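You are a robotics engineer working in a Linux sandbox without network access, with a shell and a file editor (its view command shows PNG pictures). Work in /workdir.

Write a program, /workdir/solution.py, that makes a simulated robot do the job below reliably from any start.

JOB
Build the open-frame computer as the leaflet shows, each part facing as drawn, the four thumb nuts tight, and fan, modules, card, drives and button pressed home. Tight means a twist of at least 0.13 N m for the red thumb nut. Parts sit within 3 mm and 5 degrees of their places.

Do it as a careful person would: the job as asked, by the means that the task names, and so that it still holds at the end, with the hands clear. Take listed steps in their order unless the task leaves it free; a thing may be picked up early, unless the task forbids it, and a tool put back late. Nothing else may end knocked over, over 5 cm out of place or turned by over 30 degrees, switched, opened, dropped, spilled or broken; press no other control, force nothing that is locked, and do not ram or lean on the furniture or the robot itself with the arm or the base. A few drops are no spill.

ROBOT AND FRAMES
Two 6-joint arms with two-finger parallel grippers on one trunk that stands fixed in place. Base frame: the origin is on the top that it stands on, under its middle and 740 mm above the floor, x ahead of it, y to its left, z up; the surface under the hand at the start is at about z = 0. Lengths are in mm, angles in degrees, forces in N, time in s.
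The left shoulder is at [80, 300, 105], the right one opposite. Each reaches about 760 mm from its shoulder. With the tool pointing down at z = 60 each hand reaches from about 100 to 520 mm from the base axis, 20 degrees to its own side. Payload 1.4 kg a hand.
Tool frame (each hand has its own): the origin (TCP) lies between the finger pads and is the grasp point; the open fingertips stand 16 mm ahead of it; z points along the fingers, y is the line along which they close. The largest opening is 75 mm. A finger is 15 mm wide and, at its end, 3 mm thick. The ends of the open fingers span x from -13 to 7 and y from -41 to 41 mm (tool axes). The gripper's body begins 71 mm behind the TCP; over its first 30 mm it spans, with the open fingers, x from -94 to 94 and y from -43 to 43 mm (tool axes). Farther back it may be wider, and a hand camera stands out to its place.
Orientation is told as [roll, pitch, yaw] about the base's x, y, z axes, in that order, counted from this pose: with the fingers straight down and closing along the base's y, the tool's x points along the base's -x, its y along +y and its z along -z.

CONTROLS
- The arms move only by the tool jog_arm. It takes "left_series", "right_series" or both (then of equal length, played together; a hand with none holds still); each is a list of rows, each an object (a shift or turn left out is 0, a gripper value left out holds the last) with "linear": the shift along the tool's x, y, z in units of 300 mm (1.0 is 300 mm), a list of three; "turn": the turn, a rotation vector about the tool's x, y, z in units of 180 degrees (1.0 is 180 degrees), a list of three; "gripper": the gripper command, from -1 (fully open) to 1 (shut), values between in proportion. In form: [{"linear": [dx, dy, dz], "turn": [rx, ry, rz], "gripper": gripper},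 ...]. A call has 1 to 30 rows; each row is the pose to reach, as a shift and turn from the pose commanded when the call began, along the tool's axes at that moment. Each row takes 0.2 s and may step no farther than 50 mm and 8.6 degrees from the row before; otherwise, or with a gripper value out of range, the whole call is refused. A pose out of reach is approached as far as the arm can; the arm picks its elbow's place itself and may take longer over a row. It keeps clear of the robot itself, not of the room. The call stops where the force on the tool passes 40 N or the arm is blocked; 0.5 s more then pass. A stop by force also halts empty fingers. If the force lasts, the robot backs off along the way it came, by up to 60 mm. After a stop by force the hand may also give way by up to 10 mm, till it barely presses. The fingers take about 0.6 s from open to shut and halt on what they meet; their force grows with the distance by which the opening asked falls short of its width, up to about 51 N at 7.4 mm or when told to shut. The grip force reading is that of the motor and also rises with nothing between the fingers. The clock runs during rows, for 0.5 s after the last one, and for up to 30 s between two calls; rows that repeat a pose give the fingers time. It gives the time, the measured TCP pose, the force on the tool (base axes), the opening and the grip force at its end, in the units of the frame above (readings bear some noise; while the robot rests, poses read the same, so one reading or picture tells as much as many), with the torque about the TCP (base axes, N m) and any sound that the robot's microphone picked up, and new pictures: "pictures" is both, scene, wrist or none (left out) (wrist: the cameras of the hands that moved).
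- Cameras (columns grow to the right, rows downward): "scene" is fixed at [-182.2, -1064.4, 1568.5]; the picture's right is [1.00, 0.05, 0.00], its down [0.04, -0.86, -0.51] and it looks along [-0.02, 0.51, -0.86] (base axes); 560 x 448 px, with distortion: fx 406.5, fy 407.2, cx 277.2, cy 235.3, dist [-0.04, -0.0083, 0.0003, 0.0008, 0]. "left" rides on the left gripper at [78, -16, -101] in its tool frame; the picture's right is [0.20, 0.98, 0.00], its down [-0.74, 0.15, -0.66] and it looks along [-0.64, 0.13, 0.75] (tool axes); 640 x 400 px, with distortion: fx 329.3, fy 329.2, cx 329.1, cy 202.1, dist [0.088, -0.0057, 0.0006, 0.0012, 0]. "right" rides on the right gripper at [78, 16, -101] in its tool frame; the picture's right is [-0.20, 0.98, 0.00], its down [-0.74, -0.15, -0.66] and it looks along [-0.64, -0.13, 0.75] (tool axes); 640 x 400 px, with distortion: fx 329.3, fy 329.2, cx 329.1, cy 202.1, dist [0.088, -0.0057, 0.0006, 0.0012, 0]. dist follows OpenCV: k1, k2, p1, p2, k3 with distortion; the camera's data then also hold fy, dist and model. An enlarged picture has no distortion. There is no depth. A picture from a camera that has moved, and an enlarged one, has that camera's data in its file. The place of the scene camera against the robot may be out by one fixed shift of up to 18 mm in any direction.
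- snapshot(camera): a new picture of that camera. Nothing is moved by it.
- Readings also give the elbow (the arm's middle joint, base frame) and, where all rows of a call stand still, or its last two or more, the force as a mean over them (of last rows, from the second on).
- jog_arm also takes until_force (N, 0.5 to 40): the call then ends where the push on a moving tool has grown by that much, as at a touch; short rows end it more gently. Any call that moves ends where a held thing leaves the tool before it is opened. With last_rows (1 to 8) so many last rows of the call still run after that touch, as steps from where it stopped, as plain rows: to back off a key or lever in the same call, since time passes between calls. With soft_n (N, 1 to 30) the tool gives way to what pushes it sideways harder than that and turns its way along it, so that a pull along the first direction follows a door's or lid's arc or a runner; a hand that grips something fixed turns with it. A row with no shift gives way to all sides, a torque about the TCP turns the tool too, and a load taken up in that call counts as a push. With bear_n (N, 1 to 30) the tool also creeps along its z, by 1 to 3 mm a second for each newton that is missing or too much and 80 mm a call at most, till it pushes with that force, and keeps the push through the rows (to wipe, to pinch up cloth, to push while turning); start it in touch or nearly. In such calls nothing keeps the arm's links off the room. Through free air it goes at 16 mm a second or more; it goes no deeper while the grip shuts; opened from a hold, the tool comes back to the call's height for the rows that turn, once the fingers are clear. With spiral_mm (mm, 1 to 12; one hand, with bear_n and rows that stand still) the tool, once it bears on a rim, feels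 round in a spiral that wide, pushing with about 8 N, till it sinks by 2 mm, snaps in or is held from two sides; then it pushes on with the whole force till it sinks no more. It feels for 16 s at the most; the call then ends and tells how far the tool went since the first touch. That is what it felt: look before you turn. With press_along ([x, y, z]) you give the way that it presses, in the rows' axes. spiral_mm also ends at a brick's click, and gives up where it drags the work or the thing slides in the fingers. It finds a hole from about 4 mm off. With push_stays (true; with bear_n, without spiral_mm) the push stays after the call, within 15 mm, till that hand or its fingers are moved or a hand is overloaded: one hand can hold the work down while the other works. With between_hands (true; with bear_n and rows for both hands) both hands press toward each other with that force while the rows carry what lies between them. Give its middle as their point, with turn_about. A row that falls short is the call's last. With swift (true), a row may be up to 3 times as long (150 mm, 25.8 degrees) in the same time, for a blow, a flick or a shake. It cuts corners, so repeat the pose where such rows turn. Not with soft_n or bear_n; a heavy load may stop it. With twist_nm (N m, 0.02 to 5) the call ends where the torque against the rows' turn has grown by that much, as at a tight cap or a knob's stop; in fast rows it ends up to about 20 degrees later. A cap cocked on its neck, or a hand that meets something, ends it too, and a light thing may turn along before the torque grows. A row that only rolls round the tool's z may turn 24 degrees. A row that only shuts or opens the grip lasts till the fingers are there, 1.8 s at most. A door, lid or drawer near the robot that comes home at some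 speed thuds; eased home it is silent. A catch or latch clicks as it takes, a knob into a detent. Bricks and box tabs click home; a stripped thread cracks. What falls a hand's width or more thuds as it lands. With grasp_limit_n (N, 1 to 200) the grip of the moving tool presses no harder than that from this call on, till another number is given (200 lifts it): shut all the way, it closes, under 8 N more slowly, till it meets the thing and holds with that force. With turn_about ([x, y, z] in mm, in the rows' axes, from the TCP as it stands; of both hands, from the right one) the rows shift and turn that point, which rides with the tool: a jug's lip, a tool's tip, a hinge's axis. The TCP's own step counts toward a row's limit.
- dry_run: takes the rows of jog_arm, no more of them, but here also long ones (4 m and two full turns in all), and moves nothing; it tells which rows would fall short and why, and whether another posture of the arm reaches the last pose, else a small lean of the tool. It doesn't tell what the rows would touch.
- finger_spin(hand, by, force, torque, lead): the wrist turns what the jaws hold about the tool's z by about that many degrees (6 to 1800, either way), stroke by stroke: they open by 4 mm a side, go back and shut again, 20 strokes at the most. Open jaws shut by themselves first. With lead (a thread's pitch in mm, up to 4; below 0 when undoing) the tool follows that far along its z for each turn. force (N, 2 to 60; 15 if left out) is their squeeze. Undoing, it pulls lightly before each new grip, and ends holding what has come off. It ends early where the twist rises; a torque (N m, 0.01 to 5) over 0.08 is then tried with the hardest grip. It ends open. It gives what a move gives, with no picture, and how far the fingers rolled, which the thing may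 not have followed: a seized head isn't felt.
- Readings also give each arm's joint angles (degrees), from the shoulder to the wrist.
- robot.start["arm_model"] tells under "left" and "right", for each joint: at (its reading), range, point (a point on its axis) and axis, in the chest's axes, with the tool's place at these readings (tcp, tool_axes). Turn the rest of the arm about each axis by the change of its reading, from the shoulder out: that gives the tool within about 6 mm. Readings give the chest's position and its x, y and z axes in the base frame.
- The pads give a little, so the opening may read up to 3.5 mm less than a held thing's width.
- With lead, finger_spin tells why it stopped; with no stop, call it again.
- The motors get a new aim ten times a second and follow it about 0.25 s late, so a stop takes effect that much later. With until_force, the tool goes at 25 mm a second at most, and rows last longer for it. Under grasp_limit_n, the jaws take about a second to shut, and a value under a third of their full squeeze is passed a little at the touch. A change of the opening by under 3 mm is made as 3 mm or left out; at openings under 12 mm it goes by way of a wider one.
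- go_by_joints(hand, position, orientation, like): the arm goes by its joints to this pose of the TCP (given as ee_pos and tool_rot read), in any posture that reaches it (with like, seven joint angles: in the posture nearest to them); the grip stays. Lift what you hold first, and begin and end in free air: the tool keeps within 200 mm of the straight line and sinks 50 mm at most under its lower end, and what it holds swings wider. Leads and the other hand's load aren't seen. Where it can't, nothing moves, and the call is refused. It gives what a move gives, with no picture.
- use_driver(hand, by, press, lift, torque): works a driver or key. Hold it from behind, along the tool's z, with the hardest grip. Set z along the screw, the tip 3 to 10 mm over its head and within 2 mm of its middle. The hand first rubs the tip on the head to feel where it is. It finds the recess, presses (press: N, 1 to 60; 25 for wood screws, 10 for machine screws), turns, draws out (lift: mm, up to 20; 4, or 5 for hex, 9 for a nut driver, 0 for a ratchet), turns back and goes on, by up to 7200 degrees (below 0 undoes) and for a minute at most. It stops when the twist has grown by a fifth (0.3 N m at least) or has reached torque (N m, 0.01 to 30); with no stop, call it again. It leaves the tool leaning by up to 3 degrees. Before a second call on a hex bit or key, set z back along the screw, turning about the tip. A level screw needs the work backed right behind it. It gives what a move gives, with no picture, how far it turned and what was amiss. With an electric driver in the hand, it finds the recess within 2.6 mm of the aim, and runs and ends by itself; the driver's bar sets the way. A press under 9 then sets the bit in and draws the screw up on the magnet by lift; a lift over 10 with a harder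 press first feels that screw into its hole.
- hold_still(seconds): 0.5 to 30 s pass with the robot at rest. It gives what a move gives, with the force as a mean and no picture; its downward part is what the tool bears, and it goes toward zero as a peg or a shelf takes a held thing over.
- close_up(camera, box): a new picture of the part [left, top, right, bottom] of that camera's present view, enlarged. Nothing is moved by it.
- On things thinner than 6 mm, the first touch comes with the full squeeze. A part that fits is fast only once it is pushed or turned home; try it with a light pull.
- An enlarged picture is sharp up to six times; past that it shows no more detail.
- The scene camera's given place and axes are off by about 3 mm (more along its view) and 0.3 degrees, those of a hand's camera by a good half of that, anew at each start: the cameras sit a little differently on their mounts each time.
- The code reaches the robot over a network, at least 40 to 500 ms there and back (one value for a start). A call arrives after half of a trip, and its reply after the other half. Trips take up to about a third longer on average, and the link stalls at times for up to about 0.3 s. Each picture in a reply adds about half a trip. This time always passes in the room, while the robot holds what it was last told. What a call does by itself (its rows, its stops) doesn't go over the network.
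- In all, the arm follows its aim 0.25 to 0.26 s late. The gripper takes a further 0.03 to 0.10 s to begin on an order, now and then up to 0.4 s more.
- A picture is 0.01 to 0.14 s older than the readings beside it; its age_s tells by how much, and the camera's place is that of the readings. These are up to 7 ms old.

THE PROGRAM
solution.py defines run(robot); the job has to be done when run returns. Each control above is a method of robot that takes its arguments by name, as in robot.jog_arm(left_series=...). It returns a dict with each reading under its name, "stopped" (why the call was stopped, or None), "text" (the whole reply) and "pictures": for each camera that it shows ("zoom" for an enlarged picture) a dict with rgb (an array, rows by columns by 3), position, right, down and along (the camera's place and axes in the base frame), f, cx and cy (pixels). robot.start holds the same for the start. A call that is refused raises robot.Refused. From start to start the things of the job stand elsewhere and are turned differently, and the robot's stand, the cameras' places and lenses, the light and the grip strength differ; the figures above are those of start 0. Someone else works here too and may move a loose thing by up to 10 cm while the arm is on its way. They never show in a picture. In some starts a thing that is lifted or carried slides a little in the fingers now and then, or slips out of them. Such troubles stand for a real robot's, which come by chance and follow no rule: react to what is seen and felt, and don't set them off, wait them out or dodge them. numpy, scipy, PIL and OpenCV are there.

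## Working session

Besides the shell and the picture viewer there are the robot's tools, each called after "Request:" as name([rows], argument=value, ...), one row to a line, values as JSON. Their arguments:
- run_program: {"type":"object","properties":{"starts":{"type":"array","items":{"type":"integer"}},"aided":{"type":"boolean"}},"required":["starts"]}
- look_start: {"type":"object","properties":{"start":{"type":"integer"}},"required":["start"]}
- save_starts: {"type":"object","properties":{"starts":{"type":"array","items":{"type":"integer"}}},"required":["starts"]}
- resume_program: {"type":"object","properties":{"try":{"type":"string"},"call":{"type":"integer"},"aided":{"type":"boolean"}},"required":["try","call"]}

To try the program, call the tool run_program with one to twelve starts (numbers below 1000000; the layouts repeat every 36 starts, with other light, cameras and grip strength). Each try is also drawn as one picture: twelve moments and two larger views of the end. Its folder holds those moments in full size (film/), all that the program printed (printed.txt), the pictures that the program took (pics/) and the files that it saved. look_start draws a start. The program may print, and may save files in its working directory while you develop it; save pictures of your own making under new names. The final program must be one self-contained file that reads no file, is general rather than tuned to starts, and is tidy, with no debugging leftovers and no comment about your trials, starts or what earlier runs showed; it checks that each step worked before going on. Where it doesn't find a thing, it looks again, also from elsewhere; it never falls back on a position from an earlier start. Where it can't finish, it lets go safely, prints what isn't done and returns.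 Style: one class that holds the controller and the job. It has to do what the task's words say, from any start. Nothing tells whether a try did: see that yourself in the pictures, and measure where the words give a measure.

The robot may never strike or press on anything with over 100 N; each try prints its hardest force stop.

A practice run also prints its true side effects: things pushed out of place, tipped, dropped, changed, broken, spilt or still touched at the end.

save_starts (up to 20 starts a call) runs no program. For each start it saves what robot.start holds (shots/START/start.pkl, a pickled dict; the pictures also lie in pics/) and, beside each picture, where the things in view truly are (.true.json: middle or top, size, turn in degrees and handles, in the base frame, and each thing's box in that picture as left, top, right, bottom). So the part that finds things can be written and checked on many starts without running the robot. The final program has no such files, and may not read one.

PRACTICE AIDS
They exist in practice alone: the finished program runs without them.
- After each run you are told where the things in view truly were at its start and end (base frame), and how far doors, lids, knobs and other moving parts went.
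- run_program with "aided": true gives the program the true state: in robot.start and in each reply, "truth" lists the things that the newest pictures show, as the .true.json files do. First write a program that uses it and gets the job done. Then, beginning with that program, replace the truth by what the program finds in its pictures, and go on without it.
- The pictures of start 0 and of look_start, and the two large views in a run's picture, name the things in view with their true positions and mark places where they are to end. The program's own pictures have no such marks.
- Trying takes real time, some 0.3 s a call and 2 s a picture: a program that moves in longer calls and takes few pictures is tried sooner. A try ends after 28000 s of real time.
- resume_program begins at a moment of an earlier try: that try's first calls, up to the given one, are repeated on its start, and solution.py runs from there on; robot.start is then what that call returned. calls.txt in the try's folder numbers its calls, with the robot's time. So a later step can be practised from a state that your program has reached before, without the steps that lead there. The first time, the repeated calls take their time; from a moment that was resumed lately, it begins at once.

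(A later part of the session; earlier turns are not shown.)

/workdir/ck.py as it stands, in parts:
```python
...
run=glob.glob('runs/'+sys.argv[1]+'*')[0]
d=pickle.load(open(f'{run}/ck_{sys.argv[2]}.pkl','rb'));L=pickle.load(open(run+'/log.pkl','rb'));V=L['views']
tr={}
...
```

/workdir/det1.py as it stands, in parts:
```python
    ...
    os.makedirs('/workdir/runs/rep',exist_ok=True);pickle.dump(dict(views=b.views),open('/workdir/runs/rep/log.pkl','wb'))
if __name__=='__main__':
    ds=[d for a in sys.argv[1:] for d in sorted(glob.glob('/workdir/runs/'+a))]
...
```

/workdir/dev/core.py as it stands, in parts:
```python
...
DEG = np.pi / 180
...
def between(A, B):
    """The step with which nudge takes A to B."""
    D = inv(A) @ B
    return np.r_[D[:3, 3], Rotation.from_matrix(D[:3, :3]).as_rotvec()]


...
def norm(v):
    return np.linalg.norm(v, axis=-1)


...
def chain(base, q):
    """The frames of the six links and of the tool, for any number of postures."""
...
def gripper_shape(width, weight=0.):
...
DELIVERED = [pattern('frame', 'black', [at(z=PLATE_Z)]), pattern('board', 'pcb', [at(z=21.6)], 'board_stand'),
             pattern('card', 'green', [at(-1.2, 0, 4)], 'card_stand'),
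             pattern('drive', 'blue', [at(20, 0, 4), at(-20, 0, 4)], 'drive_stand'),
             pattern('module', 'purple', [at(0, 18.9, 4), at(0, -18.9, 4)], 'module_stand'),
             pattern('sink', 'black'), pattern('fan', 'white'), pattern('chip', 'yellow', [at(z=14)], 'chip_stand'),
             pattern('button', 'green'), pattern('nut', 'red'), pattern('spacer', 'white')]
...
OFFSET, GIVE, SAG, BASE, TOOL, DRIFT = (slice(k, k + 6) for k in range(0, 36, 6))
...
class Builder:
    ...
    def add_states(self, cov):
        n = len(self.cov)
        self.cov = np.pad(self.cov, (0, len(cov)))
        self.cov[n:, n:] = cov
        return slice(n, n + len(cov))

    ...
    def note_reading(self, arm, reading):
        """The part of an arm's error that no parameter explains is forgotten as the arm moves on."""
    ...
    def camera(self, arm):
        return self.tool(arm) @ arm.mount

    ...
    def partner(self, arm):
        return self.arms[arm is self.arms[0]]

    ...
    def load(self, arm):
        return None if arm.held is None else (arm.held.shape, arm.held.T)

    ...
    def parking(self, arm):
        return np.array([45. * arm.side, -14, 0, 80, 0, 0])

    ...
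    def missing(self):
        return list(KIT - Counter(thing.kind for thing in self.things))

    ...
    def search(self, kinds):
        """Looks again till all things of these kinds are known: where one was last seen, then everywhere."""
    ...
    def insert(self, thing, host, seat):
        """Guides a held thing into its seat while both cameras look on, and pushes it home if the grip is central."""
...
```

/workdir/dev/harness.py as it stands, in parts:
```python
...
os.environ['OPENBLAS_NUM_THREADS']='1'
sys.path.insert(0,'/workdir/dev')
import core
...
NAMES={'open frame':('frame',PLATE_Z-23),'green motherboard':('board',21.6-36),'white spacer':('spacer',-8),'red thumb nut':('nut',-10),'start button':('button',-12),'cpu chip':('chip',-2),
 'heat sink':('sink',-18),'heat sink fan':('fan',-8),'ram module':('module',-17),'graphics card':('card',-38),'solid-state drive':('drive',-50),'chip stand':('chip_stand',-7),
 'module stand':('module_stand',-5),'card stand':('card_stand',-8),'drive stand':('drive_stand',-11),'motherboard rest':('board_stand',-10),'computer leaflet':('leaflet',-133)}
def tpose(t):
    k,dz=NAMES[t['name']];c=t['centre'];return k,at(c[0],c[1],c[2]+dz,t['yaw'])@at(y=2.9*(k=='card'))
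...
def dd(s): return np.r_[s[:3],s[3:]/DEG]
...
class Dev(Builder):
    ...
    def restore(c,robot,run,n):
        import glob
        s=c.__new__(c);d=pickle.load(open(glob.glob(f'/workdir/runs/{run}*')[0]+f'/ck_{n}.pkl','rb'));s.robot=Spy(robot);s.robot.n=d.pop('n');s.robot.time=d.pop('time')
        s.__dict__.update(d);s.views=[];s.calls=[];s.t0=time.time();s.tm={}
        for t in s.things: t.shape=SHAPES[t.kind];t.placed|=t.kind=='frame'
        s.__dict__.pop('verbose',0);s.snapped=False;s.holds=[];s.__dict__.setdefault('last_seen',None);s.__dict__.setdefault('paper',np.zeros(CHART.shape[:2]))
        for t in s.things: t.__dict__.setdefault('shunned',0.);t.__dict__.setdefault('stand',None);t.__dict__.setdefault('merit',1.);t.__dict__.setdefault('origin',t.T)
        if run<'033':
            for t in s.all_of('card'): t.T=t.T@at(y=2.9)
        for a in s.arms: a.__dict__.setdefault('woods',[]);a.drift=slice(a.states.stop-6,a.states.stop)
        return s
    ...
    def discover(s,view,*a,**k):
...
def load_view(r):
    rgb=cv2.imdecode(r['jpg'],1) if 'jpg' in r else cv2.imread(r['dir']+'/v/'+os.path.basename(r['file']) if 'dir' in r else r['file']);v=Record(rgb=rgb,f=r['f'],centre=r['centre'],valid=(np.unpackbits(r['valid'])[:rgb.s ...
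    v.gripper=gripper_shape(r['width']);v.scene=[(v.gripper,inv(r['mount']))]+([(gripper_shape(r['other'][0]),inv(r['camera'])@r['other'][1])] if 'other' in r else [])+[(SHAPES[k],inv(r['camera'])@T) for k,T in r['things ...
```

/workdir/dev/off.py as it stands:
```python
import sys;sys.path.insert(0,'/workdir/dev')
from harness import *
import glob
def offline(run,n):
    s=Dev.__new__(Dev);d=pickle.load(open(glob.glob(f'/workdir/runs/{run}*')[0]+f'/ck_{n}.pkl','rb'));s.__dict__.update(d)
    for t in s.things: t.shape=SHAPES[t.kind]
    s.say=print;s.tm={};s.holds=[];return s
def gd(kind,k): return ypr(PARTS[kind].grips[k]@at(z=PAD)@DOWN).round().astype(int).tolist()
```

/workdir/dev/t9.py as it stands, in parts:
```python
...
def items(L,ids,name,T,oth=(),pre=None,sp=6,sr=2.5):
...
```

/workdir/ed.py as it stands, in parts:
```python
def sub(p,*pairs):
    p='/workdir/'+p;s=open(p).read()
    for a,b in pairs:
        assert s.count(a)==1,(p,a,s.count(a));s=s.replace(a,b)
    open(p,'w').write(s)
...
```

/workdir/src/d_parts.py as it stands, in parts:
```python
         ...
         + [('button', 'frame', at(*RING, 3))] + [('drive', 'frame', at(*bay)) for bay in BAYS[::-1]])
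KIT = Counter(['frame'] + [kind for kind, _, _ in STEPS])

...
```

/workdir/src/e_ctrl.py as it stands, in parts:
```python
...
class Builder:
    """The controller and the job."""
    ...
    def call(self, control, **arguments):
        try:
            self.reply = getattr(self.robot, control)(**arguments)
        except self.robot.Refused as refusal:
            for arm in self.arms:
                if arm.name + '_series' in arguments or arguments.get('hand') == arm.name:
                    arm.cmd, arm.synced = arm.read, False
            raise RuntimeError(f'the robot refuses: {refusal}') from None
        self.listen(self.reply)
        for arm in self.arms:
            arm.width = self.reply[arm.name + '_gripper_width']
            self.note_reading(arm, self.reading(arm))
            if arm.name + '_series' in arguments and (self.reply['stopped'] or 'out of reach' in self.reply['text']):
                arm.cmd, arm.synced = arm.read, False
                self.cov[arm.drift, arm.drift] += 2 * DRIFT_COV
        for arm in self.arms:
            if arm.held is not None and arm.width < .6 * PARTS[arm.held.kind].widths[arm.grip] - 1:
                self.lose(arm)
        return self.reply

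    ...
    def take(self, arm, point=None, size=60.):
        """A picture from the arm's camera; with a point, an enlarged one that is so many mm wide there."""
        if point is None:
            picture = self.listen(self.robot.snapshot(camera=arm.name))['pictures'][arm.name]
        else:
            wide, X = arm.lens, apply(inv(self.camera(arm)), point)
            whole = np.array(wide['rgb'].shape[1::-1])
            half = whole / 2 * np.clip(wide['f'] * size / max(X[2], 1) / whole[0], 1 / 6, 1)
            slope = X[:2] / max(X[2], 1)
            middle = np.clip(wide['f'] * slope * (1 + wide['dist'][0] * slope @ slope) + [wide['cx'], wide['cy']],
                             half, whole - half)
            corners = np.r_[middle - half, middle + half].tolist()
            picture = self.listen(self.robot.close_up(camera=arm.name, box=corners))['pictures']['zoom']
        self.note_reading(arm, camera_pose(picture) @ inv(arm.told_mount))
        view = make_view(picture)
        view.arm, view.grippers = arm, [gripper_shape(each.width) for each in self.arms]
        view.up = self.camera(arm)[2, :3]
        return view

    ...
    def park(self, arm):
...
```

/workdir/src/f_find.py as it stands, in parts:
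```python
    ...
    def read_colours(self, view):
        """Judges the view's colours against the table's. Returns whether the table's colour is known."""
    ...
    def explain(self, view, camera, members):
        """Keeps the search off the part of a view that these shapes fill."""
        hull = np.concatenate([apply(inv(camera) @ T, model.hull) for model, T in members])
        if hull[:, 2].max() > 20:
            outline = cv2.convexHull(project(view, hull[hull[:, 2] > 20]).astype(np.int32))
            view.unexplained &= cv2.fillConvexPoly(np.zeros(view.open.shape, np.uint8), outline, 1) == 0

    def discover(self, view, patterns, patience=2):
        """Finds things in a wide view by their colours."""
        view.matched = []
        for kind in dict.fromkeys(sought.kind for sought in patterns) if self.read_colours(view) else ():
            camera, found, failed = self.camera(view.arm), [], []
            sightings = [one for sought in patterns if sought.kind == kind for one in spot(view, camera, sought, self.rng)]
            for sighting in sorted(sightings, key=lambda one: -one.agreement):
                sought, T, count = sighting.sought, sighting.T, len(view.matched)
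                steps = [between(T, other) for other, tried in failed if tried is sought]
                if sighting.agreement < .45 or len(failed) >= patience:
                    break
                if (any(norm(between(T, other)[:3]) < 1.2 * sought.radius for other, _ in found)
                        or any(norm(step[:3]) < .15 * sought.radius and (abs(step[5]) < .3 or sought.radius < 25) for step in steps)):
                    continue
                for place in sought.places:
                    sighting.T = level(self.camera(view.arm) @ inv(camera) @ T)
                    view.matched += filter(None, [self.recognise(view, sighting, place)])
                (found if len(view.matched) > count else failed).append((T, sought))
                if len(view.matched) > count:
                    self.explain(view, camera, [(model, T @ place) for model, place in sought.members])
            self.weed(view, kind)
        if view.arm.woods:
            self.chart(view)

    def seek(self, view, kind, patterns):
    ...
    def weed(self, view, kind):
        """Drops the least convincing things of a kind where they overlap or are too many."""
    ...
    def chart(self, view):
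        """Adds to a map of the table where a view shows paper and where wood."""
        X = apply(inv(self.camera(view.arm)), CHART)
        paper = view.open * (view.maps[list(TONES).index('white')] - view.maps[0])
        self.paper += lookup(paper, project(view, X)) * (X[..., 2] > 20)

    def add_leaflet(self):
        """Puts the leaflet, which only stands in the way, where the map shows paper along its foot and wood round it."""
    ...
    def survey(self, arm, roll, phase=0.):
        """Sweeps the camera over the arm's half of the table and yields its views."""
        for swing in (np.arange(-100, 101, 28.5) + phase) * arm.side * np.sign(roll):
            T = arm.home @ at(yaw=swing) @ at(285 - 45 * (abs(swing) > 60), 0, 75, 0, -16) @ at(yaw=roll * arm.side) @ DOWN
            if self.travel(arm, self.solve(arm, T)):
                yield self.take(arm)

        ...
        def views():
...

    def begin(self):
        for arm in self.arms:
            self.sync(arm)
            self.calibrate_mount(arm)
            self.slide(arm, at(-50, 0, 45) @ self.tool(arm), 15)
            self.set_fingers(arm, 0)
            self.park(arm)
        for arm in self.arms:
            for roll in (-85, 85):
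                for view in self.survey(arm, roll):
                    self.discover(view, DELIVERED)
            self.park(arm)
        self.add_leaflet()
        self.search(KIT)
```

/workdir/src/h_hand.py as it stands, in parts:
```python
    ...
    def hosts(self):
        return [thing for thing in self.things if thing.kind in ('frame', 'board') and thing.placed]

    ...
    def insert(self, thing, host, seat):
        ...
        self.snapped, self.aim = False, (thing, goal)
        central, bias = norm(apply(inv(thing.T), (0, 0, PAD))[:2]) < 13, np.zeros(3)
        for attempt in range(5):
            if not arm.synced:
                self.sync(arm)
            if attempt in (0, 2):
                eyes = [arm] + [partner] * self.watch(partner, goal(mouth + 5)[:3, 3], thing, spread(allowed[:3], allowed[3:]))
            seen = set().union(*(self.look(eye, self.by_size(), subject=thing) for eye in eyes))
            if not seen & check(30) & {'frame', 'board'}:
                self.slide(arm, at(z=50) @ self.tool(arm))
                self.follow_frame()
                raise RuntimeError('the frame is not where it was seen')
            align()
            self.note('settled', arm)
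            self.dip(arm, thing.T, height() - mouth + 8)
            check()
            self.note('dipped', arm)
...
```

```bash
cd /workdir && cat src/c_vision.py | sed -n 95,181p; grep -n "def level" -A6 src/a_geom.py; grep -n "def spread" -A5 src/a_geom.py;  grep -n "def nudge" -A8 src/a_geom.py; grep -n "def between" -A8 src/a_geom.py
```

```text
    return Record(u=u[g], n=n, change=change[g], shiny=shiny[:2].any(0)[g], crease=(hit[0] == hit[1])[g],
                  weight=E[k[g], 8], run=E[k[g], 9], depth=X[:, 2], J=np.c_[slope, np.cross(apply(inv(M), X), slope)])


def edge_candidates(view, e, reach, blur, count):
    """For each edge point, where picture edges cross its normal and how well each looks like the one expected."""
    if blur not in view.blurred:
        view.blurred[blur] = cv2.GaussianBlur(view.rgb.astype(np.float32), (0, 0), blur)
    step = max(.5, .6 * blur)
    offsets = np.arange(-np.ceil(reach / step) - 2, np.ceil(reach / step) + 3) * step
    P = e.u[:, None] + offsets[:, None] * e.n[:, None]
    along = np.c_[-e.n[:, 1], e.n[:, 0]][:, None] * max(1.5, 1.5 * blur)
    profile = sum(cv2.remap(view.blurred[blur], (P + a * along).astype(np.float32), None, cv2.INTER_LINEAR,
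                            borderMode=cv2.BORDER_REPLICATE) for a in (-1, 0, 1)) / 3
    slope, offsets = norm(profile[:, 2:] - profile[:, :-2]), offsets[1:-1]
    h = int(np.ceil(1.6 * max(blur, .9) / step))
    logs = np.log(np.pad(profile, ((0, 0), (h, h), (0, 0)), 'edge') + 10) @ OPPONENT.T.astype(np.float32)
    change = (logs[:, 2 * h:] - logs[:, :-2 * h])[:, 1:-1]
    size, expected, tint = norm(change) + 1e-6, norm(e.change)[:, None], norm(e.change[:, 1:])[:, None] + 1e-6
    cosine = np.einsum('nki,ni->nk', change, e.change) / size / expected
    tinted = np.einsum('nki,ni->nk', change[..., 1:], e.change[:, 1:]) / tint ** 2
    like = np.clip((cosine - .1) / .7, 0, 1)
    like = np.where(tint > .3, np.maximum(like * np.clip(.3 + 4 * tinted, .15, 1), np.clip(tinted / .45, 0, .9)), like)
    unsure = (e.shiny | e.crease)[:, None] | (expected < .45)
    like = np.maximum(like, .6 * unsure)
    faint = np.where(unsure, .08, np.clip(.25 * expected, .1, .3))
    peak = np.zeros(slope.shape, bool)
    peak[:, 1:-1] = (slope[:, 1:-1] > np.maximum(slope[:, :-2], 1.5 * step)) & (slope[:, 1:-1] >= slope[:, 2:])
    quality = like * size ** 2 / (size ** 2 + faint ** 2) * peak * lookup(view.valid, P[:, 1:-1])
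    j = np.argsort(-quality * (1 - .3 * np.abs(offsets) / reach), 1)[:, :count]
    i, inner = np.arange(len(j))[:, None], np.clip(j, 1, len(offsets) - 2)
    a, b, c = slope[i, inner - 1], slope[i, inner], slope[i, inner + 1]
    return offsets[j] + step * np.clip(.5 * (a - c) / np.minimum(a - 2 * b + c, -1e-6), -.5, .5), quality[i, j]


def weighted_slopes(view, e, trust):
    """Turns the edge points' offsets into information about the pose, given that each edge of the model is a little off."""
    runs = e.run == np.unique(e.run)[:, None]
    flaws = runs @ ((MODEL_ERROR * view.f / e.depth) ** 2 + .05) / runs.sum(1)
    shared = runs * trust
    return e.J.T * trust - (shared @ e.J).T / (shared.sum(1) + 1 / flaws) @ shared


def fit(view, model, prior, cov, others, rng):
    """The likeliest pose of the model in the camera frame, the share of its edges found, and the information matrix
    and vector that the view gives about a step from that pose."""
    M, stiffness, fine = prior, inv(cov), float(np.clip(view.f / 900, .7, 1.5))
    for attempt in range(6):
        e = visible_edges(view, model, M, others, 250 if attempt < 1 else 400)
        if len(e.u) < 8:
            return None
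        J, away, weight = e.J, between(prior, M), e.weight * min(1., 120 / e.weight.sum())
        doubt = np.sqrt(np.percentile(((J @ cov) * J).sum(1), 85))
        reach = np.clip(2.8 * doubt, 4 * fine, 60 * fine)
        offsets, quality = edge_candidates(view, e, reach, fine if reach < 14 * fine else 2 * fine, 4 if reach < 15 else 7)
        steps, scales = np.zeros((1, 6)), np.geomspace(1.8 * fine, .7 * fine, 6)
        if doubt > 1.2 * fine:
            scale = max(doubt / 5, 1.2 * fine)
            steps = np.r_[steps, 1.2 * rng.standard_normal((int(min(150 * doubt, 2500)), 6)) @ np.linalg.cholesky(cov).T]
            grid = np.linspace(-reach, reach, 61)[:, None]
            table = (quality[:, None] * np.exp(-.5 * ((grid - offsets[:, None]) / scale) ** 2)).max(2) * weight[:, None]
            table[:, [0, -1]] = 0
            cells = np.clip(np.rint((steps @ J.T + reach) * 30 / reach), 0, 60).astype(int)
            merit = table[np.arange(len(J)), cells].sum(1) - .25 * ((steps + away) @ stiffness * (steps + away)).sum(1)
            steps, scales = steps[np.argsort(-merit)[:10]], np.geomspace(1.3 * scale, max(fine, scale / 3), 8)
        slop = .7 * MODEL_ERROR * view.f / e.depth
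        for scale in scales:
            errors, variance = offsets - (steps @ J.T)[..., None], scale ** 2 + slop ** 2
            belief = quality * np.exp(-.5 * errors ** 2 / variance[:, None])
            total = belief.sum(2)
            trust = weight * total / (total + .15) / variance
            info = (J.T * trust[:, None]) @ J
            pull = (trust * (belief * errors).sum(2) / (total + 1e-9)) @ J - (steps + away) @ stiffness
            steps = steps + np.linalg.solve(info + stiffness, pull[..., None])[..., 0]
        best = (belief.max(2) @ weight - .25 * ((steps + away) @ stiffness * (steps + away)).sum(1)).argmax()
        M, moved = nudge(M, steps[best]), J @ steps[best]
        if len(steps) == 1 and np.abs(moved).max() < 1.5 * fine:
            break
        cov = inv(stiffness + info[best] / (30 if len(steps) > 1 else 5))
    found = (quality * np.exp(-.5 * ((offsets - moved[:, None]) / np.hypot(1.1 * fine, slop)[:, None]) ** 2)).max(1)
    seen = (belief * offsets).sum(2)[best] / (total[best] + 1e-9) - moved
    weighted = weighted_slopes(view, e, trust[best])
    step, score, count = between(prior, M), found @ weight / weight.sum(), e.weight.sum()
    return Record(M=M, step=step, info=weighted @ J, pull=weighted @ seen, score=score, count=count,
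                  good=score > .33 + 2 / count and step @ stiffness @ step < 60)


71:def level(T):
72-    """The upright pose on the table under T."""
73-    return at(T[0, 3], T[1, 3], 0, np.arctan2(T[1, 0], T[0, 0]) / DEG)
74-
75-
76-def norm(v):
77-    return np.linalg.norm(v, axis=-1)
66:def spread(shift, turn):
67-    """A covariance of steps from deviations in mm and degrees."""
68-    return np.diag(np.r_[np.ones(3) * shift, np.ones(3) * turn * DEG] ** 2)
69-
70-
71-def level(T):
48:def nudge(T, step):
49-    """T moved by a shift and a rotation vector along its own axes."""
50-    return T @ pose(spin(step[3:]), step[:3])
51-
52-
53-def between(A, B):
54-    """The step with which nudge takes A to B."""
55-    D = inv(A) @ B
56-    return np.r_[D[:3, 3], Rotation.from_matrix(D[:3, :3]).as_rotvec()]
53:def between(A, B):
54-    """The step with which nudge takes A to B."""
55-    D = inv(A) @ B
56-    return np.r_[D[:3, 3], Rotation.from_matrix(D[:3, :3]).as_rotvec()]
57-
58-
59-def adjoint(T):
60-    """Carries a small step given in the frame T over to the frame that T is given in."""
61-    A = np.kron(np.eye(2), T[:3, :3])
```

```bash
cd /workdir && sed -n 120,150p dev/harness.py | cut -c1-260; cat > dev/replay.py <<'E'
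import sys;sys.path.insert(0,'/workdir/dev')
from off import *
def survey_ck(run):
    dr=glob.glob(f'/workdir/runs/{run}*')[0];n=min(int(f.split('_')[-1][:-4]) for f in glob.glob(dr+'/ck_*.pkl'));return dr,n
def replay(run,talk=False,seed=0,cls=None):
    dr,n=survey_ck(run);s=offline(run,n);D=pickle.load(open(dr+'/log.pkl','rb'));s.note=lambda *a:None
    s.__class__=Builder if cls is None else cls
    s.things=[];s.cov=np.zeros((0,0));s.rng=np.random.default_rng(seed);s.paper*=0
    for a in s.arms:
        a.errors[:]=0;a.errors[GIVE]=[-.38,-.07,-.06,-.13,-.15,-.16];a.states=s.add_states(core.ARM_COV);a.drift=slice(a.states.stop-6,a.states.stop);a.woods=[];a.read=a.cmd=s.parking(a);a.width=0
    tr={}
    for i,r in enumerate(D['views']):
        if r['call']>min(n,146): break
        for t in r['truth'] or []:
            if t['name'] in NAMES: k,T=tpose(t);tr[(k,round(T[0,3]),round(T[1,3]))]=T
        if r['f']>400: continue
        v=load_view(dict(r,dir=dr));arm=s.arms[r['arm']=='right'];o=s.partner(arm);s.note_reading(o,chain(o.home,s.parking(o))[6]);o.cmd=o.read
        s.note_reading(arm,chain(arm.home,r['read'])[6]);arm.read=r['read'];arm.cmd=r['cmd'];v.arm=arm;v.grippers=[gripper_shape(0)]*2;v.up=s.camera(arm)[2,:3];v.no=i
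        s.discover(v,DELIVERED)
        if talk: print(i,arm.name[0],'off',arm.errors[OFFSET].round(1),'base',dd(arm.errors[BASE]).round(1),[t.kind[:4] for t in v.matched])
    return s,tr
def errors(s,tr):
    out=[]
    for t in s.things:
        c=[T for (k,_,_),T in tr.items() if k==t.kind]
        if c: T=min(c,key=lambda T:norm(T[:2,3]-t.T[:2,3]));out.append((t.kind,T[:2,3],t.T[:2,3]))
    A=np.array([o[1]@[1,1j] for o in out]);B=np.array([o[2]@[1,1j] for o in out])
    r=((B-B.mean())*np.conj(A-A.mean())).sum();r/=abs(r);res=np.abs(B-B.mean()-r*(A-A.mean()))
    return dict(n=len(out),shift=np.abs(B-A).max().round(),turn=round(np.angle(r)/DEG,1),res=np.sort(res)[[len(res)//2,-2,-1]].round(1),missing=s.missing())
if __name__=='__main__':
    s,tr=replay(sys.argv[1],True);print(errors(s,tr))
E
python dev/replay.py 048_start77 | cut -c1-200
```

```text
    def dump(s):
        pickle.dump(dict(views=s.views,calls=s.calls,things=[(t.kind,s.where(t)) for t in s.things],errors=[a.errors for a in s.arms]),open('log.pkl','wb'))
        s.say('times',{k:round(v) for k,v in {**s.robot.t,**s.tm}.items()})
def load_view(r):
    rgb=cv2.imdecode(r['jpg'],1) if 'jpg' in r else cv2.imread(r['dir']+'/v/'+os.path.basename(r['file']) if 'dir' in r else r['file']);v=Record(rgb=rgb,f=r['f'],centre=r['centre'],valid=(np.unpackbits(r['valid'])[:rgb.size//3].reshape(rgb.shape[:2]) if 'jpg' 
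    v.gripper=gripper_shape(r['width']);v.scene=[(v.gripper,inv(r['mount']))]+([(gripper_shape(r['other'][0]),inv(r['camera'])@r['other'][1])] if 'other' in r else [])+[(SHAPES[k],inv(r['camera'])@T) for k,T in r['things']];return v
2 l off [0. 0. 0. 0. 0. 0.] base [0. 0. 0. 0. 0. 0.] []
3 l off [0. 0. 0. 0. 0. 0.] base [0. 0. 0. 0. 0. 0.] []
4 l off [ 0.4 -0.1 -0.5  1.9 -0.8 -1.9] base [-0.6  0.5  1.  -0.1 -0.2  0. ] ['driv', 'driv']
5 l off [ 0.4 -0.1  0.5  1.2 -0.7 -3.8] base [-1.7  1.8  0.9  0.1 -0.4  0. ] ['boar', 'driv', 'driv']
6 l off [ 0.2  1.   0.6  0.7 -0.7 -3.6] base [-1.1  2.   1.8  0.1 -1.2 -0. ] ['boar', 'driv', 'driv']
7 l off [ 0.2  1.   0.7  0.7 -0.8 -3.5] base [-1.9  2.1  2.   0.2 -1.3  0. ] ['fram', 'boar', 'modu', 'modu', 'nut', 'nut', 'nut', 'spac']
8 l off [ 0.   0.7  0.7  0.8 -0.7 -3.6] base [-2.4  3.5  1.5  0.1 -1.2 -0. ] ['fram', 'sink', 'butt', 'nut', 'nut', 'nut', 'nut', 'nut', 'spac', 'spac']
9 l off [-0.1  0.8  0.7  0.8 -0.5 -3.7] base [-2.2  3.   1.5  0.  -1.3 -0. ] ['fram', 'driv', 'fan', 'spac', 'spac', 'spac']
10 l off [-0.1  0.8  0.7  0.8 -0.5 -3.7] base [-3.1  2.4  1.6  0.  -1.3 -0. ] ['boar', 'driv', 'modu', 'modu', 'fan']
11 l off [-0.1  0.7  0.7  0.8 -0.5 -3.8] base [-3.6  1.8  1.5  0.  -1.2 -0. ] ['boar', 'driv', 'modu', 'modu']
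12 l off [-0.1  0.7  0.8  0.8 -0.5 -3.8] base [-3.4  1.7  1.7  0.  -1.2 -0. ] ['driv', 'driv']
13 l off [-0.1  0.7  0.8  0.8 -0.5 -3.8] base [-3.4  1.7  1.7  0.  -1.2 -0. ] []
14 l off [-0.1  0.7  0.8  0.8 -0.5 -3.8] base [-3.4  1.7  1.7  0.  -1.2 -0. ] []
15 l off [-0.1  0.7  0.8  0.8 -0.5 -3.8] base [-3.4  1.7  1.7  0.  -1.2 -0. ] []
16 l off [-0.1  0.7  0.8  0.8 -0.5 -3.8] base [-3.4  1.7  1.7  0.  -1.2 -0. ] []
17 r off [-1.1  1.  -0.  -0.4  0.2  1.6] base [-6.7 -1.9  0.1  0.1 -0.5 -0.1] ['sink', 'chip', 'nut', 'spac']
18 r off [-0.2  0.9  0.3 -0.3 -0.6  1.9] base [-8.1 -2.8  0.7 -0.3 -0.8 -0. ] ['fram', 'card', 'sink', 'nut', 'spac']
19 r off [ 0.3  0.5  0.4 -0.2 -0.9  2.2] base [-8.9 -3.9  0.9 -0.1 -0.9 -0. ] ['fram', 'chip', 'nut', 'nut', 'spac']
20 r off [ 0.2  0.5  0.5 -0.2 -1.1  2.2] base [-8.5 -3.7  1.2 -0.1 -1.  -0. ] ['fram']
21 r off [ 0.2  0.5  0.5 -0.2 -1.1  2.2] base [-8.5 -3.7  1.2 -0.1 -1.  -0. ] []
22 r off [ 0.1  0.5  0.5 -0.2 -1.2  2.3] base [-9.  -3.5  1.3 -0.1 -1.  -0. ] ['boar', 'driv', 'driv', 'modu', 'modu', 'spac']
23 r off [ 0.1  0.5  0.5 -0.2 -1.2  2.3] base [-9.  -3.5  1.3 -0.1 -1.  -0. ] ['fan']
24 r off [ 0.2  0.4  0.2 -0.1 -1.3  2.3] base [-9.  -3.7  0.9 -0.1 -1.  -0. ] ['driv', 'driv', 'driv', 'fan', 'spac']
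25 r off [ 0.1  0.4  0.3 -0.1 -1.2  2.3] base [-9.6 -3.6  1.  -0.1 -1.  -0. ] ['fram', 'boar', 'modu', 'modu', 'spac']
26 r off [ 0.1  0.4  0.3 -0.2 -1.2  2.2] base [-9.9 -3.8  1.  -0.1 -1.  -0. ] ['fram', 'modu', 'modu', 'sink', 'spac']
27 r off [ 0.1  0.4  0.2 -0.1 -1.2  2.3] base [-9.7 -4.2  1.  -0.1 -1.  -0. ] ['fram', 'sink', 'spac']
28 r off [ 0.2  0.6  0.1 -0.1 -1.2  2.3] base [-8.6 -3.8  1.  -0.1 -1.  -0. ] ['fram', 'sink', 'chip', 'butt', 'nut', 'nut', 'spac', 'spac']
29 r off [ 0.1  0.8 -0.1 -0.  -1.2  2.2] base [-9.5 -2.7  0.7 -0.1 -0.9 -0. ] ['sink', 'nut', 'nut', 'nut', 'spac']
30 r off [ 0.   0.7 -0.1 -0.  -1.1  2.2] base [-9.6 -3.   0.8 -0.1 -0.9 -0.1] ['butt', 'nut', 'spac']
31 r off [ 0.1  0.6 -0.  -0.1 -1.2  2.2] base [-9.5 -3.3  0.8 -0.1 -0.9 -0. ] ['nut']
{'n': 19, 'shift': np.float64(13.0), 'turn': np.float64(-0.1), 'res': array([1.9, 3.2, 3.4]), 'missing': []}
```

```bash
cd /workdir && cat > /tmp/t.py <<'E'
import sys;sys.path.insert(0,'/workdir/dev')
from replay import *
D=pickle.load(open('runs/048_start77/log.pkl','rb'));V=D['views']
for i in range(3,9):
    r=V[i];nom=chain(at(60,300,105),r['read'])[6]@r['mount']
    print(i,'cam err',dd(between(nom,r['camera'])).round(1),'world',(r['camera']-nom)[:3,3].round(1),[(k[:4],ypr(T)[:4].round().tolist()) for k,T in r['things'] if k in('drive','board')])
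    print('    ',[(k,round(a,2),round(sc,2),p.tolist()) for k,a,sc,p in r.get('spots',[]) if k in('drive','board')])
E
python /tmp/t.py | cut -c1-330
```

```text
3 cam err [-0.2 -0.1  0.1  0.1 -0.  -0.1] world [ 0.  -0.2 -0.2] []
     [('drive', 0.53, 0, [341.0, 227.0]), ('drive', 0.53, 0.89, [354.0, 265.0])]
4 cam err [-0.6 -1.3  2.8  0.3 -1.2 -0.4] world [ 1.1 -0.4 -2.9] [('driv', [340.0, 267.0, 4.0, -97.0])]
     [('drive', 0.83, 0.85, [354.0, 230.0]), ('drive', 0.83, 0.77, [318.0, 282.0])]
5 cam err [ 16.    4.5 -16.   -1.   -6.3   5.5] world [ 3.2 14.1 17.9] [('driv', [321.0, 217.0, 4.0, -102.0]), ('driv', [326.0, 250.0, 4.0, -99.0])]
     [('board', 0.65, 0.57, [255.0, 74.0]), ('drive', 0.9, 0.74, [349.0, 214.0]), ('drive', 0.9, 0.84, [354.0, 254.0])]
6 cam err [14.  -5.3  0.5 -2.6 -8.4  5.5] world [13.4  6.7  0.2] [('driv', [319.0, 215.0, 4.0, -105.0]), ('boar', [248.0, 69.0, 22.0, -103.0]), ('driv', [355.0, 254.0, 4.0, -103.0])]
     [('board', 0.75, 0.69, [277.0, 62.0]), ('board', 0.55, 0.16, [251.0, -103.0]), ('drive', 0.77, 0.83, [351.0, 216.0]), ('drive', 0.77, 0.64, [366.0, 256.0])]
7 cam err [-20.3   0.  -13.3  -0.3  -5.3   2.3] world [-17.5  16.7   2.5] [('boar', [259.0, 74.0, 22.0, -98.0]), ('driv', [351.0, 268.0, 4.0, -98.0]), ('driv', [344.0, 227.0, 4.0, -98.0])]
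     [('board', 0.68, 0.61, [280.0, 72.0]), ('board', 0.46, 0.1, [452.0, -426.0])]
8 cam err [-36.9  13.7   5.5  -1.2  -4.9  -0.2] world [-33.9  19.7  -6.4] [('boar', [263.0, 67.0, 23.0, -96.0]), ('driv', [345.0, 266.0, 4.0, -96.0]), ('driv', [340.0, 225.0, 4.0, -96.0])]
     [('board', 0.47, 0.06, [274.0, -112.0])]
```

```bash
cd /workdir && grep -n "^DELIVERED" -B2 -A22 src/c_wspot.py | cut -c1-170; python - <<'E'
from ed import *
sub('src/e_ctrl.py',("view.arm, view.grippers = arm, [gripper_shape(each.width) for each in self.arms]\n        view.up = self.camera(arm)[2, :3]\n",
 "view.arm, view.read, view.cmd, view.up = arm, arm.read, arm.cmd, self.camera(arm)[2, :3]\n        view.grippers = [gripper_shape(each.width) for each in self.arms]\n"))
sub('src/f_find.py',
('''    def discover(self, view, patterns, patience=2):
        """Finds things in a wide view by their colours."""
        view.matched = []
        for kind in dict.fromkeys(sought.kind for sought in patterns) if self.read_colours(view) else ():
''','''    def discover(self, view, patterns, patience=2, known=()):
        """Finds things in a wide view by their colours, apart from those that are known."""
        if not self.read_colours(view):
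            return
        view.matched = []
        for thing in known:
            self.explain(view, self.camera(view.arm), [(thing.shape, thing.T)])
        for kind in dict.fromkeys(sought.kind for sought in patterns):
'''),
('''            self.weed(view, kind)
        if view.arm.woods:
            self.chart(view)
''','''            self.weed(view, kind)
'''),
('''    def begin(self):
        for arm in self.arms:''','''    def draw_map(self, views):
        """Goes through the views twice: first for the frame and the board, which cannot be mistaken for anything else
        while the arms' errors are still unknown, and then for the rest."""
        for first in (True, False):
            known = list(self.things)
            for view in views:
                self.note_reading(view.arm, chain(view.arm.home, view.read)[6])
                view.arm.cmd = view.cmd
                self.discover(view, [sought for sought in DELIVERED if (sought.kind in HOSTS) == first], 2, known)
                if view.arm.woods and not first:
                    self.chart(view)
        self.add_leaflet()

    def begin(self):
        for arm in self.arms:'''),
('''        for arm in self.arms:
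            for roll in (-85, 85):
                for view in self.survey(arm, roll):
                    self.discover(view, DELIVERED)
            self.park(arm)
        self.add_leaflet()
''','''        views = []
        for arm in self.arms:
            views += [*self.survey(arm, -85), *self.survey(arm, 85)]
            self.park(arm)
        self.draw_map(views + [self.take(arm) for arm in self.arms])
'''))
sub('src/d_parts.py',("KIT = Counter(","HOSTS = {'frame', 'board'}\nKIT = Counter("))
sub('src/h_hand.py',("thing.kind in ('frame', 'board') and thing.placed","thing.kind in HOSTS and thing.placed"),("& {'frame', 'board'}:","& HOSTS:"))
E
./mk.sh; python - <<'E'
import re
s=open('/workdir/dev/replay.py').read()
a=s.index("    tr={}");b=s.index("    return s,tr")
s=s[:a]+'''    tr={};views=[]
    for i,r in enumerate(D['views']):
        if r['call']>min(n,146): break
        for t in r['truth'] or []:
            if t['name'] in NAMES: k,T=tpose(t);tr[(k,round(T[0,3]),round(T[1,3]))]=T
        if r['f']>400: continue
        v=load_view(dict(r,dir=dr));v.arm=s.arms[r['arm']=='right'];v.read=r['read'];v.cmd=r['cmd'];v.grippers=[gripper_shape(0)]*2;v.up=r['up'];v.no=i;views.append(v)
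    def discover(v,*a):
        o=s.partner(v.arm);s.note_reading(o,chain(o.home,s.parking(o))[6]);o.cmd=o.read;Builder.discover(s,v,*a)
        if talk: print(v.no,v.arm.name[0],'off',v.arm.errors[OFFSET].round(1),'base',dd(v.arm.errors[BASE]).round(1),[t.kind[:4] for t in getattr(v,'matched',[])])
    s.discover=discover;s.draw_map(views)
'''+s[b:]
s=s[:s.index("if __name__")]+'''if __name__=='__main__':
    for run in sys.argv[1:]:
        t=time.time();s,tr=replay(run,len(sys.argv)==2);print(run,{k:(v.tolist() if hasattr(v,'tolist') else v) for k,v in errors(s,tr).items()},round(time.time()-t),flush=True)
'''
open('/workdir/dev/replay.py','w').write(s)
E
python dev/replay.py 048_start77 | cut -c1-200 | awk 'NR<=30 || NR>57'
```

```text
23-
24-
25:DELIVERED = [pattern('frame', 'black', [at(z=PLATE_Z)]), pattern('board', 'pcb', [at(z=21.6)], 'board_stand'),
26-             pattern('card', 'green', [at(-1.2, 0, 4)], 'card_stand'),
27-             pattern('drive', 'blue', [at(20, 0, 4), at(-20, 0, 4)], 'drive_stand'),
28-             pattern('module', 'purple', [at(0, 18.9, 4), at(0, -18.9, 4)], 'module_stand'),
29-             pattern('sink', 'black'), pattern('fan', 'white'), pattern('chip', 'yellow', [at(z=14)], 'chip_stand'),
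30-             pattern('button', 'green'), pattern('nut', 'red'), pattern('spacer', 'white')]
31-LEFT_OVER = ([pattern('drive', 'blue', [at(x, 0, 4)], 'drive_stand') for x in (20, -20)]
32-             + [pattern('module', 'purple', [at(0, y, 4)], 'module_stand') for y in (18.9, -18.9)])
33-FALLEN = ([pattern('board', 'pcb', [at(z=1.6)]), pattern('chip', 'yellow')]
34-          + [pattern(kind, key, [lie]) for kind, key in zip(LYING, ('white', 'red', 'black', 'purple', 'black', 'blue'))
35-             for lie in LYING[kind]])
36-
37-
38-def portraits(sought):
39-    """For each outlook on a pattern: points on and round it, and the colours that show there."""
40-    if sought.portraits is None:
41-        rng, grid, distance = np.random.default_rng(0), np.linspace(-1.15, 1.15, 64) * sought.radius, 250 + sought.radius
42-        aims = np.array([(x, y, distance) for y in grid for x in grid])
43-        aims, rows = aims / norm(aims)[:, None], []
44-        for outlook in OUTLOOKS:
45-            camera = pose(Rotation.align_vectors([-outlook], [[0, 0, 1]])[0].as_matrix(), sought.middle + distance * outlook)
46-            ranges, hit, _, _ = cast([(model, inv(camera) @ place) for model, place in sought.members], aims, camera[2, :3])
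47-            colours = np.array([0 if h < 0 else list(TONES).index(sought.members[h // 1000][0].names[h % 1000]) for h in hit])
2 l off [0. 0. 0. 0. 0. 0.] base [0. 0. 0. 0. 0. 0.] []
3 l off [0. 0. 0. 0. 0. 0.] base [0. 0. 0. 0. 0. 0.] []
4 l off [0. 0. 0. 0. 0. 0.] base [0. 0. 0. 0. 0. 0.] []
5 l off [ 0.1  0.1  0.1  0.9 -1.4 -0.8] base [ 0.1  0.3  0.3 -0.1  0.   0. ] ['boar']
6 l off [-0.1  0.3  0.7  1.2 -0.4 -3.9] base [-0.4  0.2 -0.  -0.1 -0.9 -0. ] ['boar']
7 l off [-0.1  0.8  0.5  1.2 -0.5 -3.7] base [ 0.   0.2  0.2  0.  -1.2  0. ] ['fram', 'boar']
8 l off [ 0.1  0.7  0.5  1.2 -0.4 -3.9] base [ 0.8  1.6  0.  -0.  -1.1  0. ] ['fram']
9 l off [-0.   0.8  0.3  1.3 -0.4 -3.9] base [ 0.1  1.   0.1 -0.1 -1.1  0. ] ['fram']
10 l off [-0.   0.7  0.4  1.2 -0.3 -4. ] base [ 0.3  1.1 -0.  -0.1 -1.1  0. ] ['boar']
11 l off [-0.1  0.7  0.4  1.2 -0.3 -4. ] base [ 0.7  0.8 -0.1 -0.1 -1.1  0. ] ['boar']
12 l off [-0.1  0.7  0.4  1.2 -0.3 -4. ] base [ 0.7  0.8 -0.1 -0.1 -1.1  0. ] []
13 l off [-0.1  0.7  0.4  1.2 -0.3 -4. ] base [ 0.7  0.8 -0.1 -0.1 -1.1  0. ] []
14 l off [-0.1  0.7  0.4  1.2 -0.3 -4. ] base [ 0.7  0.8 -0.1 -0.1 -1.1  0. ] []
15 l off [-0.1  0.7  0.4  1.2 -0.3 -4. ] base [ 0.7  0.8 -0.1 -0.1 -1.1  0. ] []
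16 l off [-0.1  0.7  0.4  1.2 -0.3 -4. ] base [ 0.7  0.8 -0.1 -0.1 -1.1  0. ] []
17 r off [0. 0. 0. 0. 0. 0.] base [0. 0. 0. 0. 0. 0.] []
18 r off [-0.3  0.2  0.1 -0.3 -0.1  1.4] base [-0.5 -0.6 -0.1  0.  -0.  -0. ] ['fram']
19 r off [ 0.2 -0.2  0.4 -0.  -0.6  2. ] base [-1.3 -2.7 -0.  -0.2 -0.4  0. ] ['fram']
20 r off [ 0.3  0.2  0.4  0.1 -1.1  2.1] base [-1.3 -2.6  0.3 -0.2 -0.8  0. ] ['fram']
21 r off [ 0.4  0.2  0.4  0.1 -1.3  2.2] base [-1.7 -2.6  0.3 -0.1 -1.   0. ] ['fram']
22 r off [ 0.4  0.2  0.4  0.2 -1.2  2.2] base [-1.7 -2.5  0.3 -0.2 -0.9  0. ] ['boar']
23 r off [ 0.4  0.2  0.4  0.2 -1.2  2.2] base [-1.7 -2.5  0.3 -0.2 -0.9  0. ] []
24 r off [ 0.4  0.2  0.4  0.2 -1.2  2.2] base [-1.7 -2.5  0.3 -0.2 -0.9  0. ] []
25 r off [ 0.4  0.3  0.2  0.1 -1.2  2.2] base [-2.6 -2.2  0.5 -0.2 -0.9  0. ] ['fram', 'boar']
26 r off [ 0.4  0.2  0.3 -0.  -1.2  2.2] base [-2.9 -2.4  0.8 -0.2 -0.9  0. ] ['fram']
27 r off [ 0.4  0.3  0.3 -0.  -1.2  2.3] base [-3.1 -2.5  0.9 -0.2 -0.9  0. ] ['fram']
28 r off [ 0.3  0.4  0.1  0.1 -1.2  2.2] base [-3.8 -2.9  0.3 -0.2 -0.9  0. ] ['fram']
29 r off [ 0.3  0.4  0.1  0.1 -1.2  2.2] base [-3.8 -2.9  0.3 -0.2 -0.9  0. ] []
30 r off [ 0.3  0.4  0.1  0.1 -1.2  2.2] base [-3.8 -2.9  0.3 -0.2 -0.9  0. ] []
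31 r off [ 0.3  0.4  0.1  0.1 -1.2  2.2] base [-3.8 -2.9  0.3 -0.2 -0.9  0. ] []
29 r off [ 0.3  0.9 -0.3  0.1 -1.3  2.2] base [-5.1 -2.7  0.4  0.  -1.   0. ] ['card', 'sink', 'nut', 'nut', 'nut', 'spac']
30 r off [ 0.3  0.8 -0.2 -0.  -1.3  2.2] base [-5.3 -2.8  0.5  0.  -1.   0. ] ['butt', 'nut', 'spac']
31 r off [ 0.3  0.7 -0.1 -0.  -1.3  2.3] base [-5.3 -3.   0.5  0.  -1.   0. ] ['nut']
048_start77 {'n': 20, 'shift': 8.0, 'turn': 0.1, 'res': [2.0, 3.3, 3.4], 'missing': []} 106
```

```bash
cd /workdir && (python dev/replay.py 048_start87 048_start83 048_start88 048_start76 048_start75 045_start73 045_start74 045_start80 045_start92 045_start100 > /tmp/rep1.txt 2>&1 &) ; cat > /tmp/t.py <<'E'
import sys,re,glob,pickle
sys.path.insert(0,'/workdir/dev')
from harness import *
from collections import Counter
C=Counter()
for dr in sorted(glob.glob('runs/04[258]_start*')):
    try: V=pickle.load(open(dr+'/log.pkl','rb'))['views']
    except Exception as e: continue
    for l in open(dr+'/log.txt'):
        m=re.search(r'settled (\w+) .* v(\d+)',l)
        if not m: continue
        kind,i=m[1],int(m[2]);j=i
        while V[j]['f']>400 and j>0: j-=1
        two=V[j-1]['f']<400 and V[j-1]['arm']!=V[j]['arm'] and V[j-1]['call']==V[j]['call']-1
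        vs=[(V[j-1],V[j+1]),(V[j],V[j+2])] if two else [(V[j],V[j+1])]
        def S(v,ks): return max([s*g for k,M,s,g,p in v['fits'] if k in ks] or [-1])
        sc=[[round(S(v,ks),2) for ks in (('frame','board'),(kind,)) for v in pair] for pair in vs]
        own=max(sc[0][:2])>.43;par=two and max(sc[1][:2])>.43 and max(sc[1][2:])>.43
        C[own,par]+=1
        if not own: print(dr[5:],kind,i,sc)
print(C)
E
python /tmp/t.py
```

```text
045_start74 drive 561 [[0.0, 0.0, 0.66, 0.67], [0.68, 0.74, 0.86, 0.78]]
045_start74 drive 579 [[0.0, 0.0, 0.62, 0.65], [0.7, 0.74, 0.89, 0.81]]
045_start92 drive 513 [[-1, -1, 0.78, 0.82], [0.7, 0.8, 0.81, 0.86]]
048_start77 spacer 44 [[0.0, 0.0, 0.54, 0.55], [0.44, 0.57, 0.0, 0.0]]
048_start77 spacer 60 [[0.0, 0.0, 0.77, 0.54], [0.71, 0.73, 0.0, 0.0]]
048_start77 spacer 85 [[0.0, 0.0, 0.73, 0.62], [0.69, 0.81, 0.0, 0.0]]
048_start77 spacer 107 [[0.0, 0.0, 0.76, 0.62], [0.7, 0.8, 0.0, 0.0]]
048_start77 spacer 123 [[0.0, 0.0, 0.77, 0.78], [0.59, 0.55, 0.0, 0.0]]
048_start77 spacer 142 [[0.0, 0.0, 0.38, 0.42], [0.54, 0.69, 0.6, 0.0]]
Counter({(True, True): 251, (True, False): 59, (False, False): 5, (False, True): 4})
```

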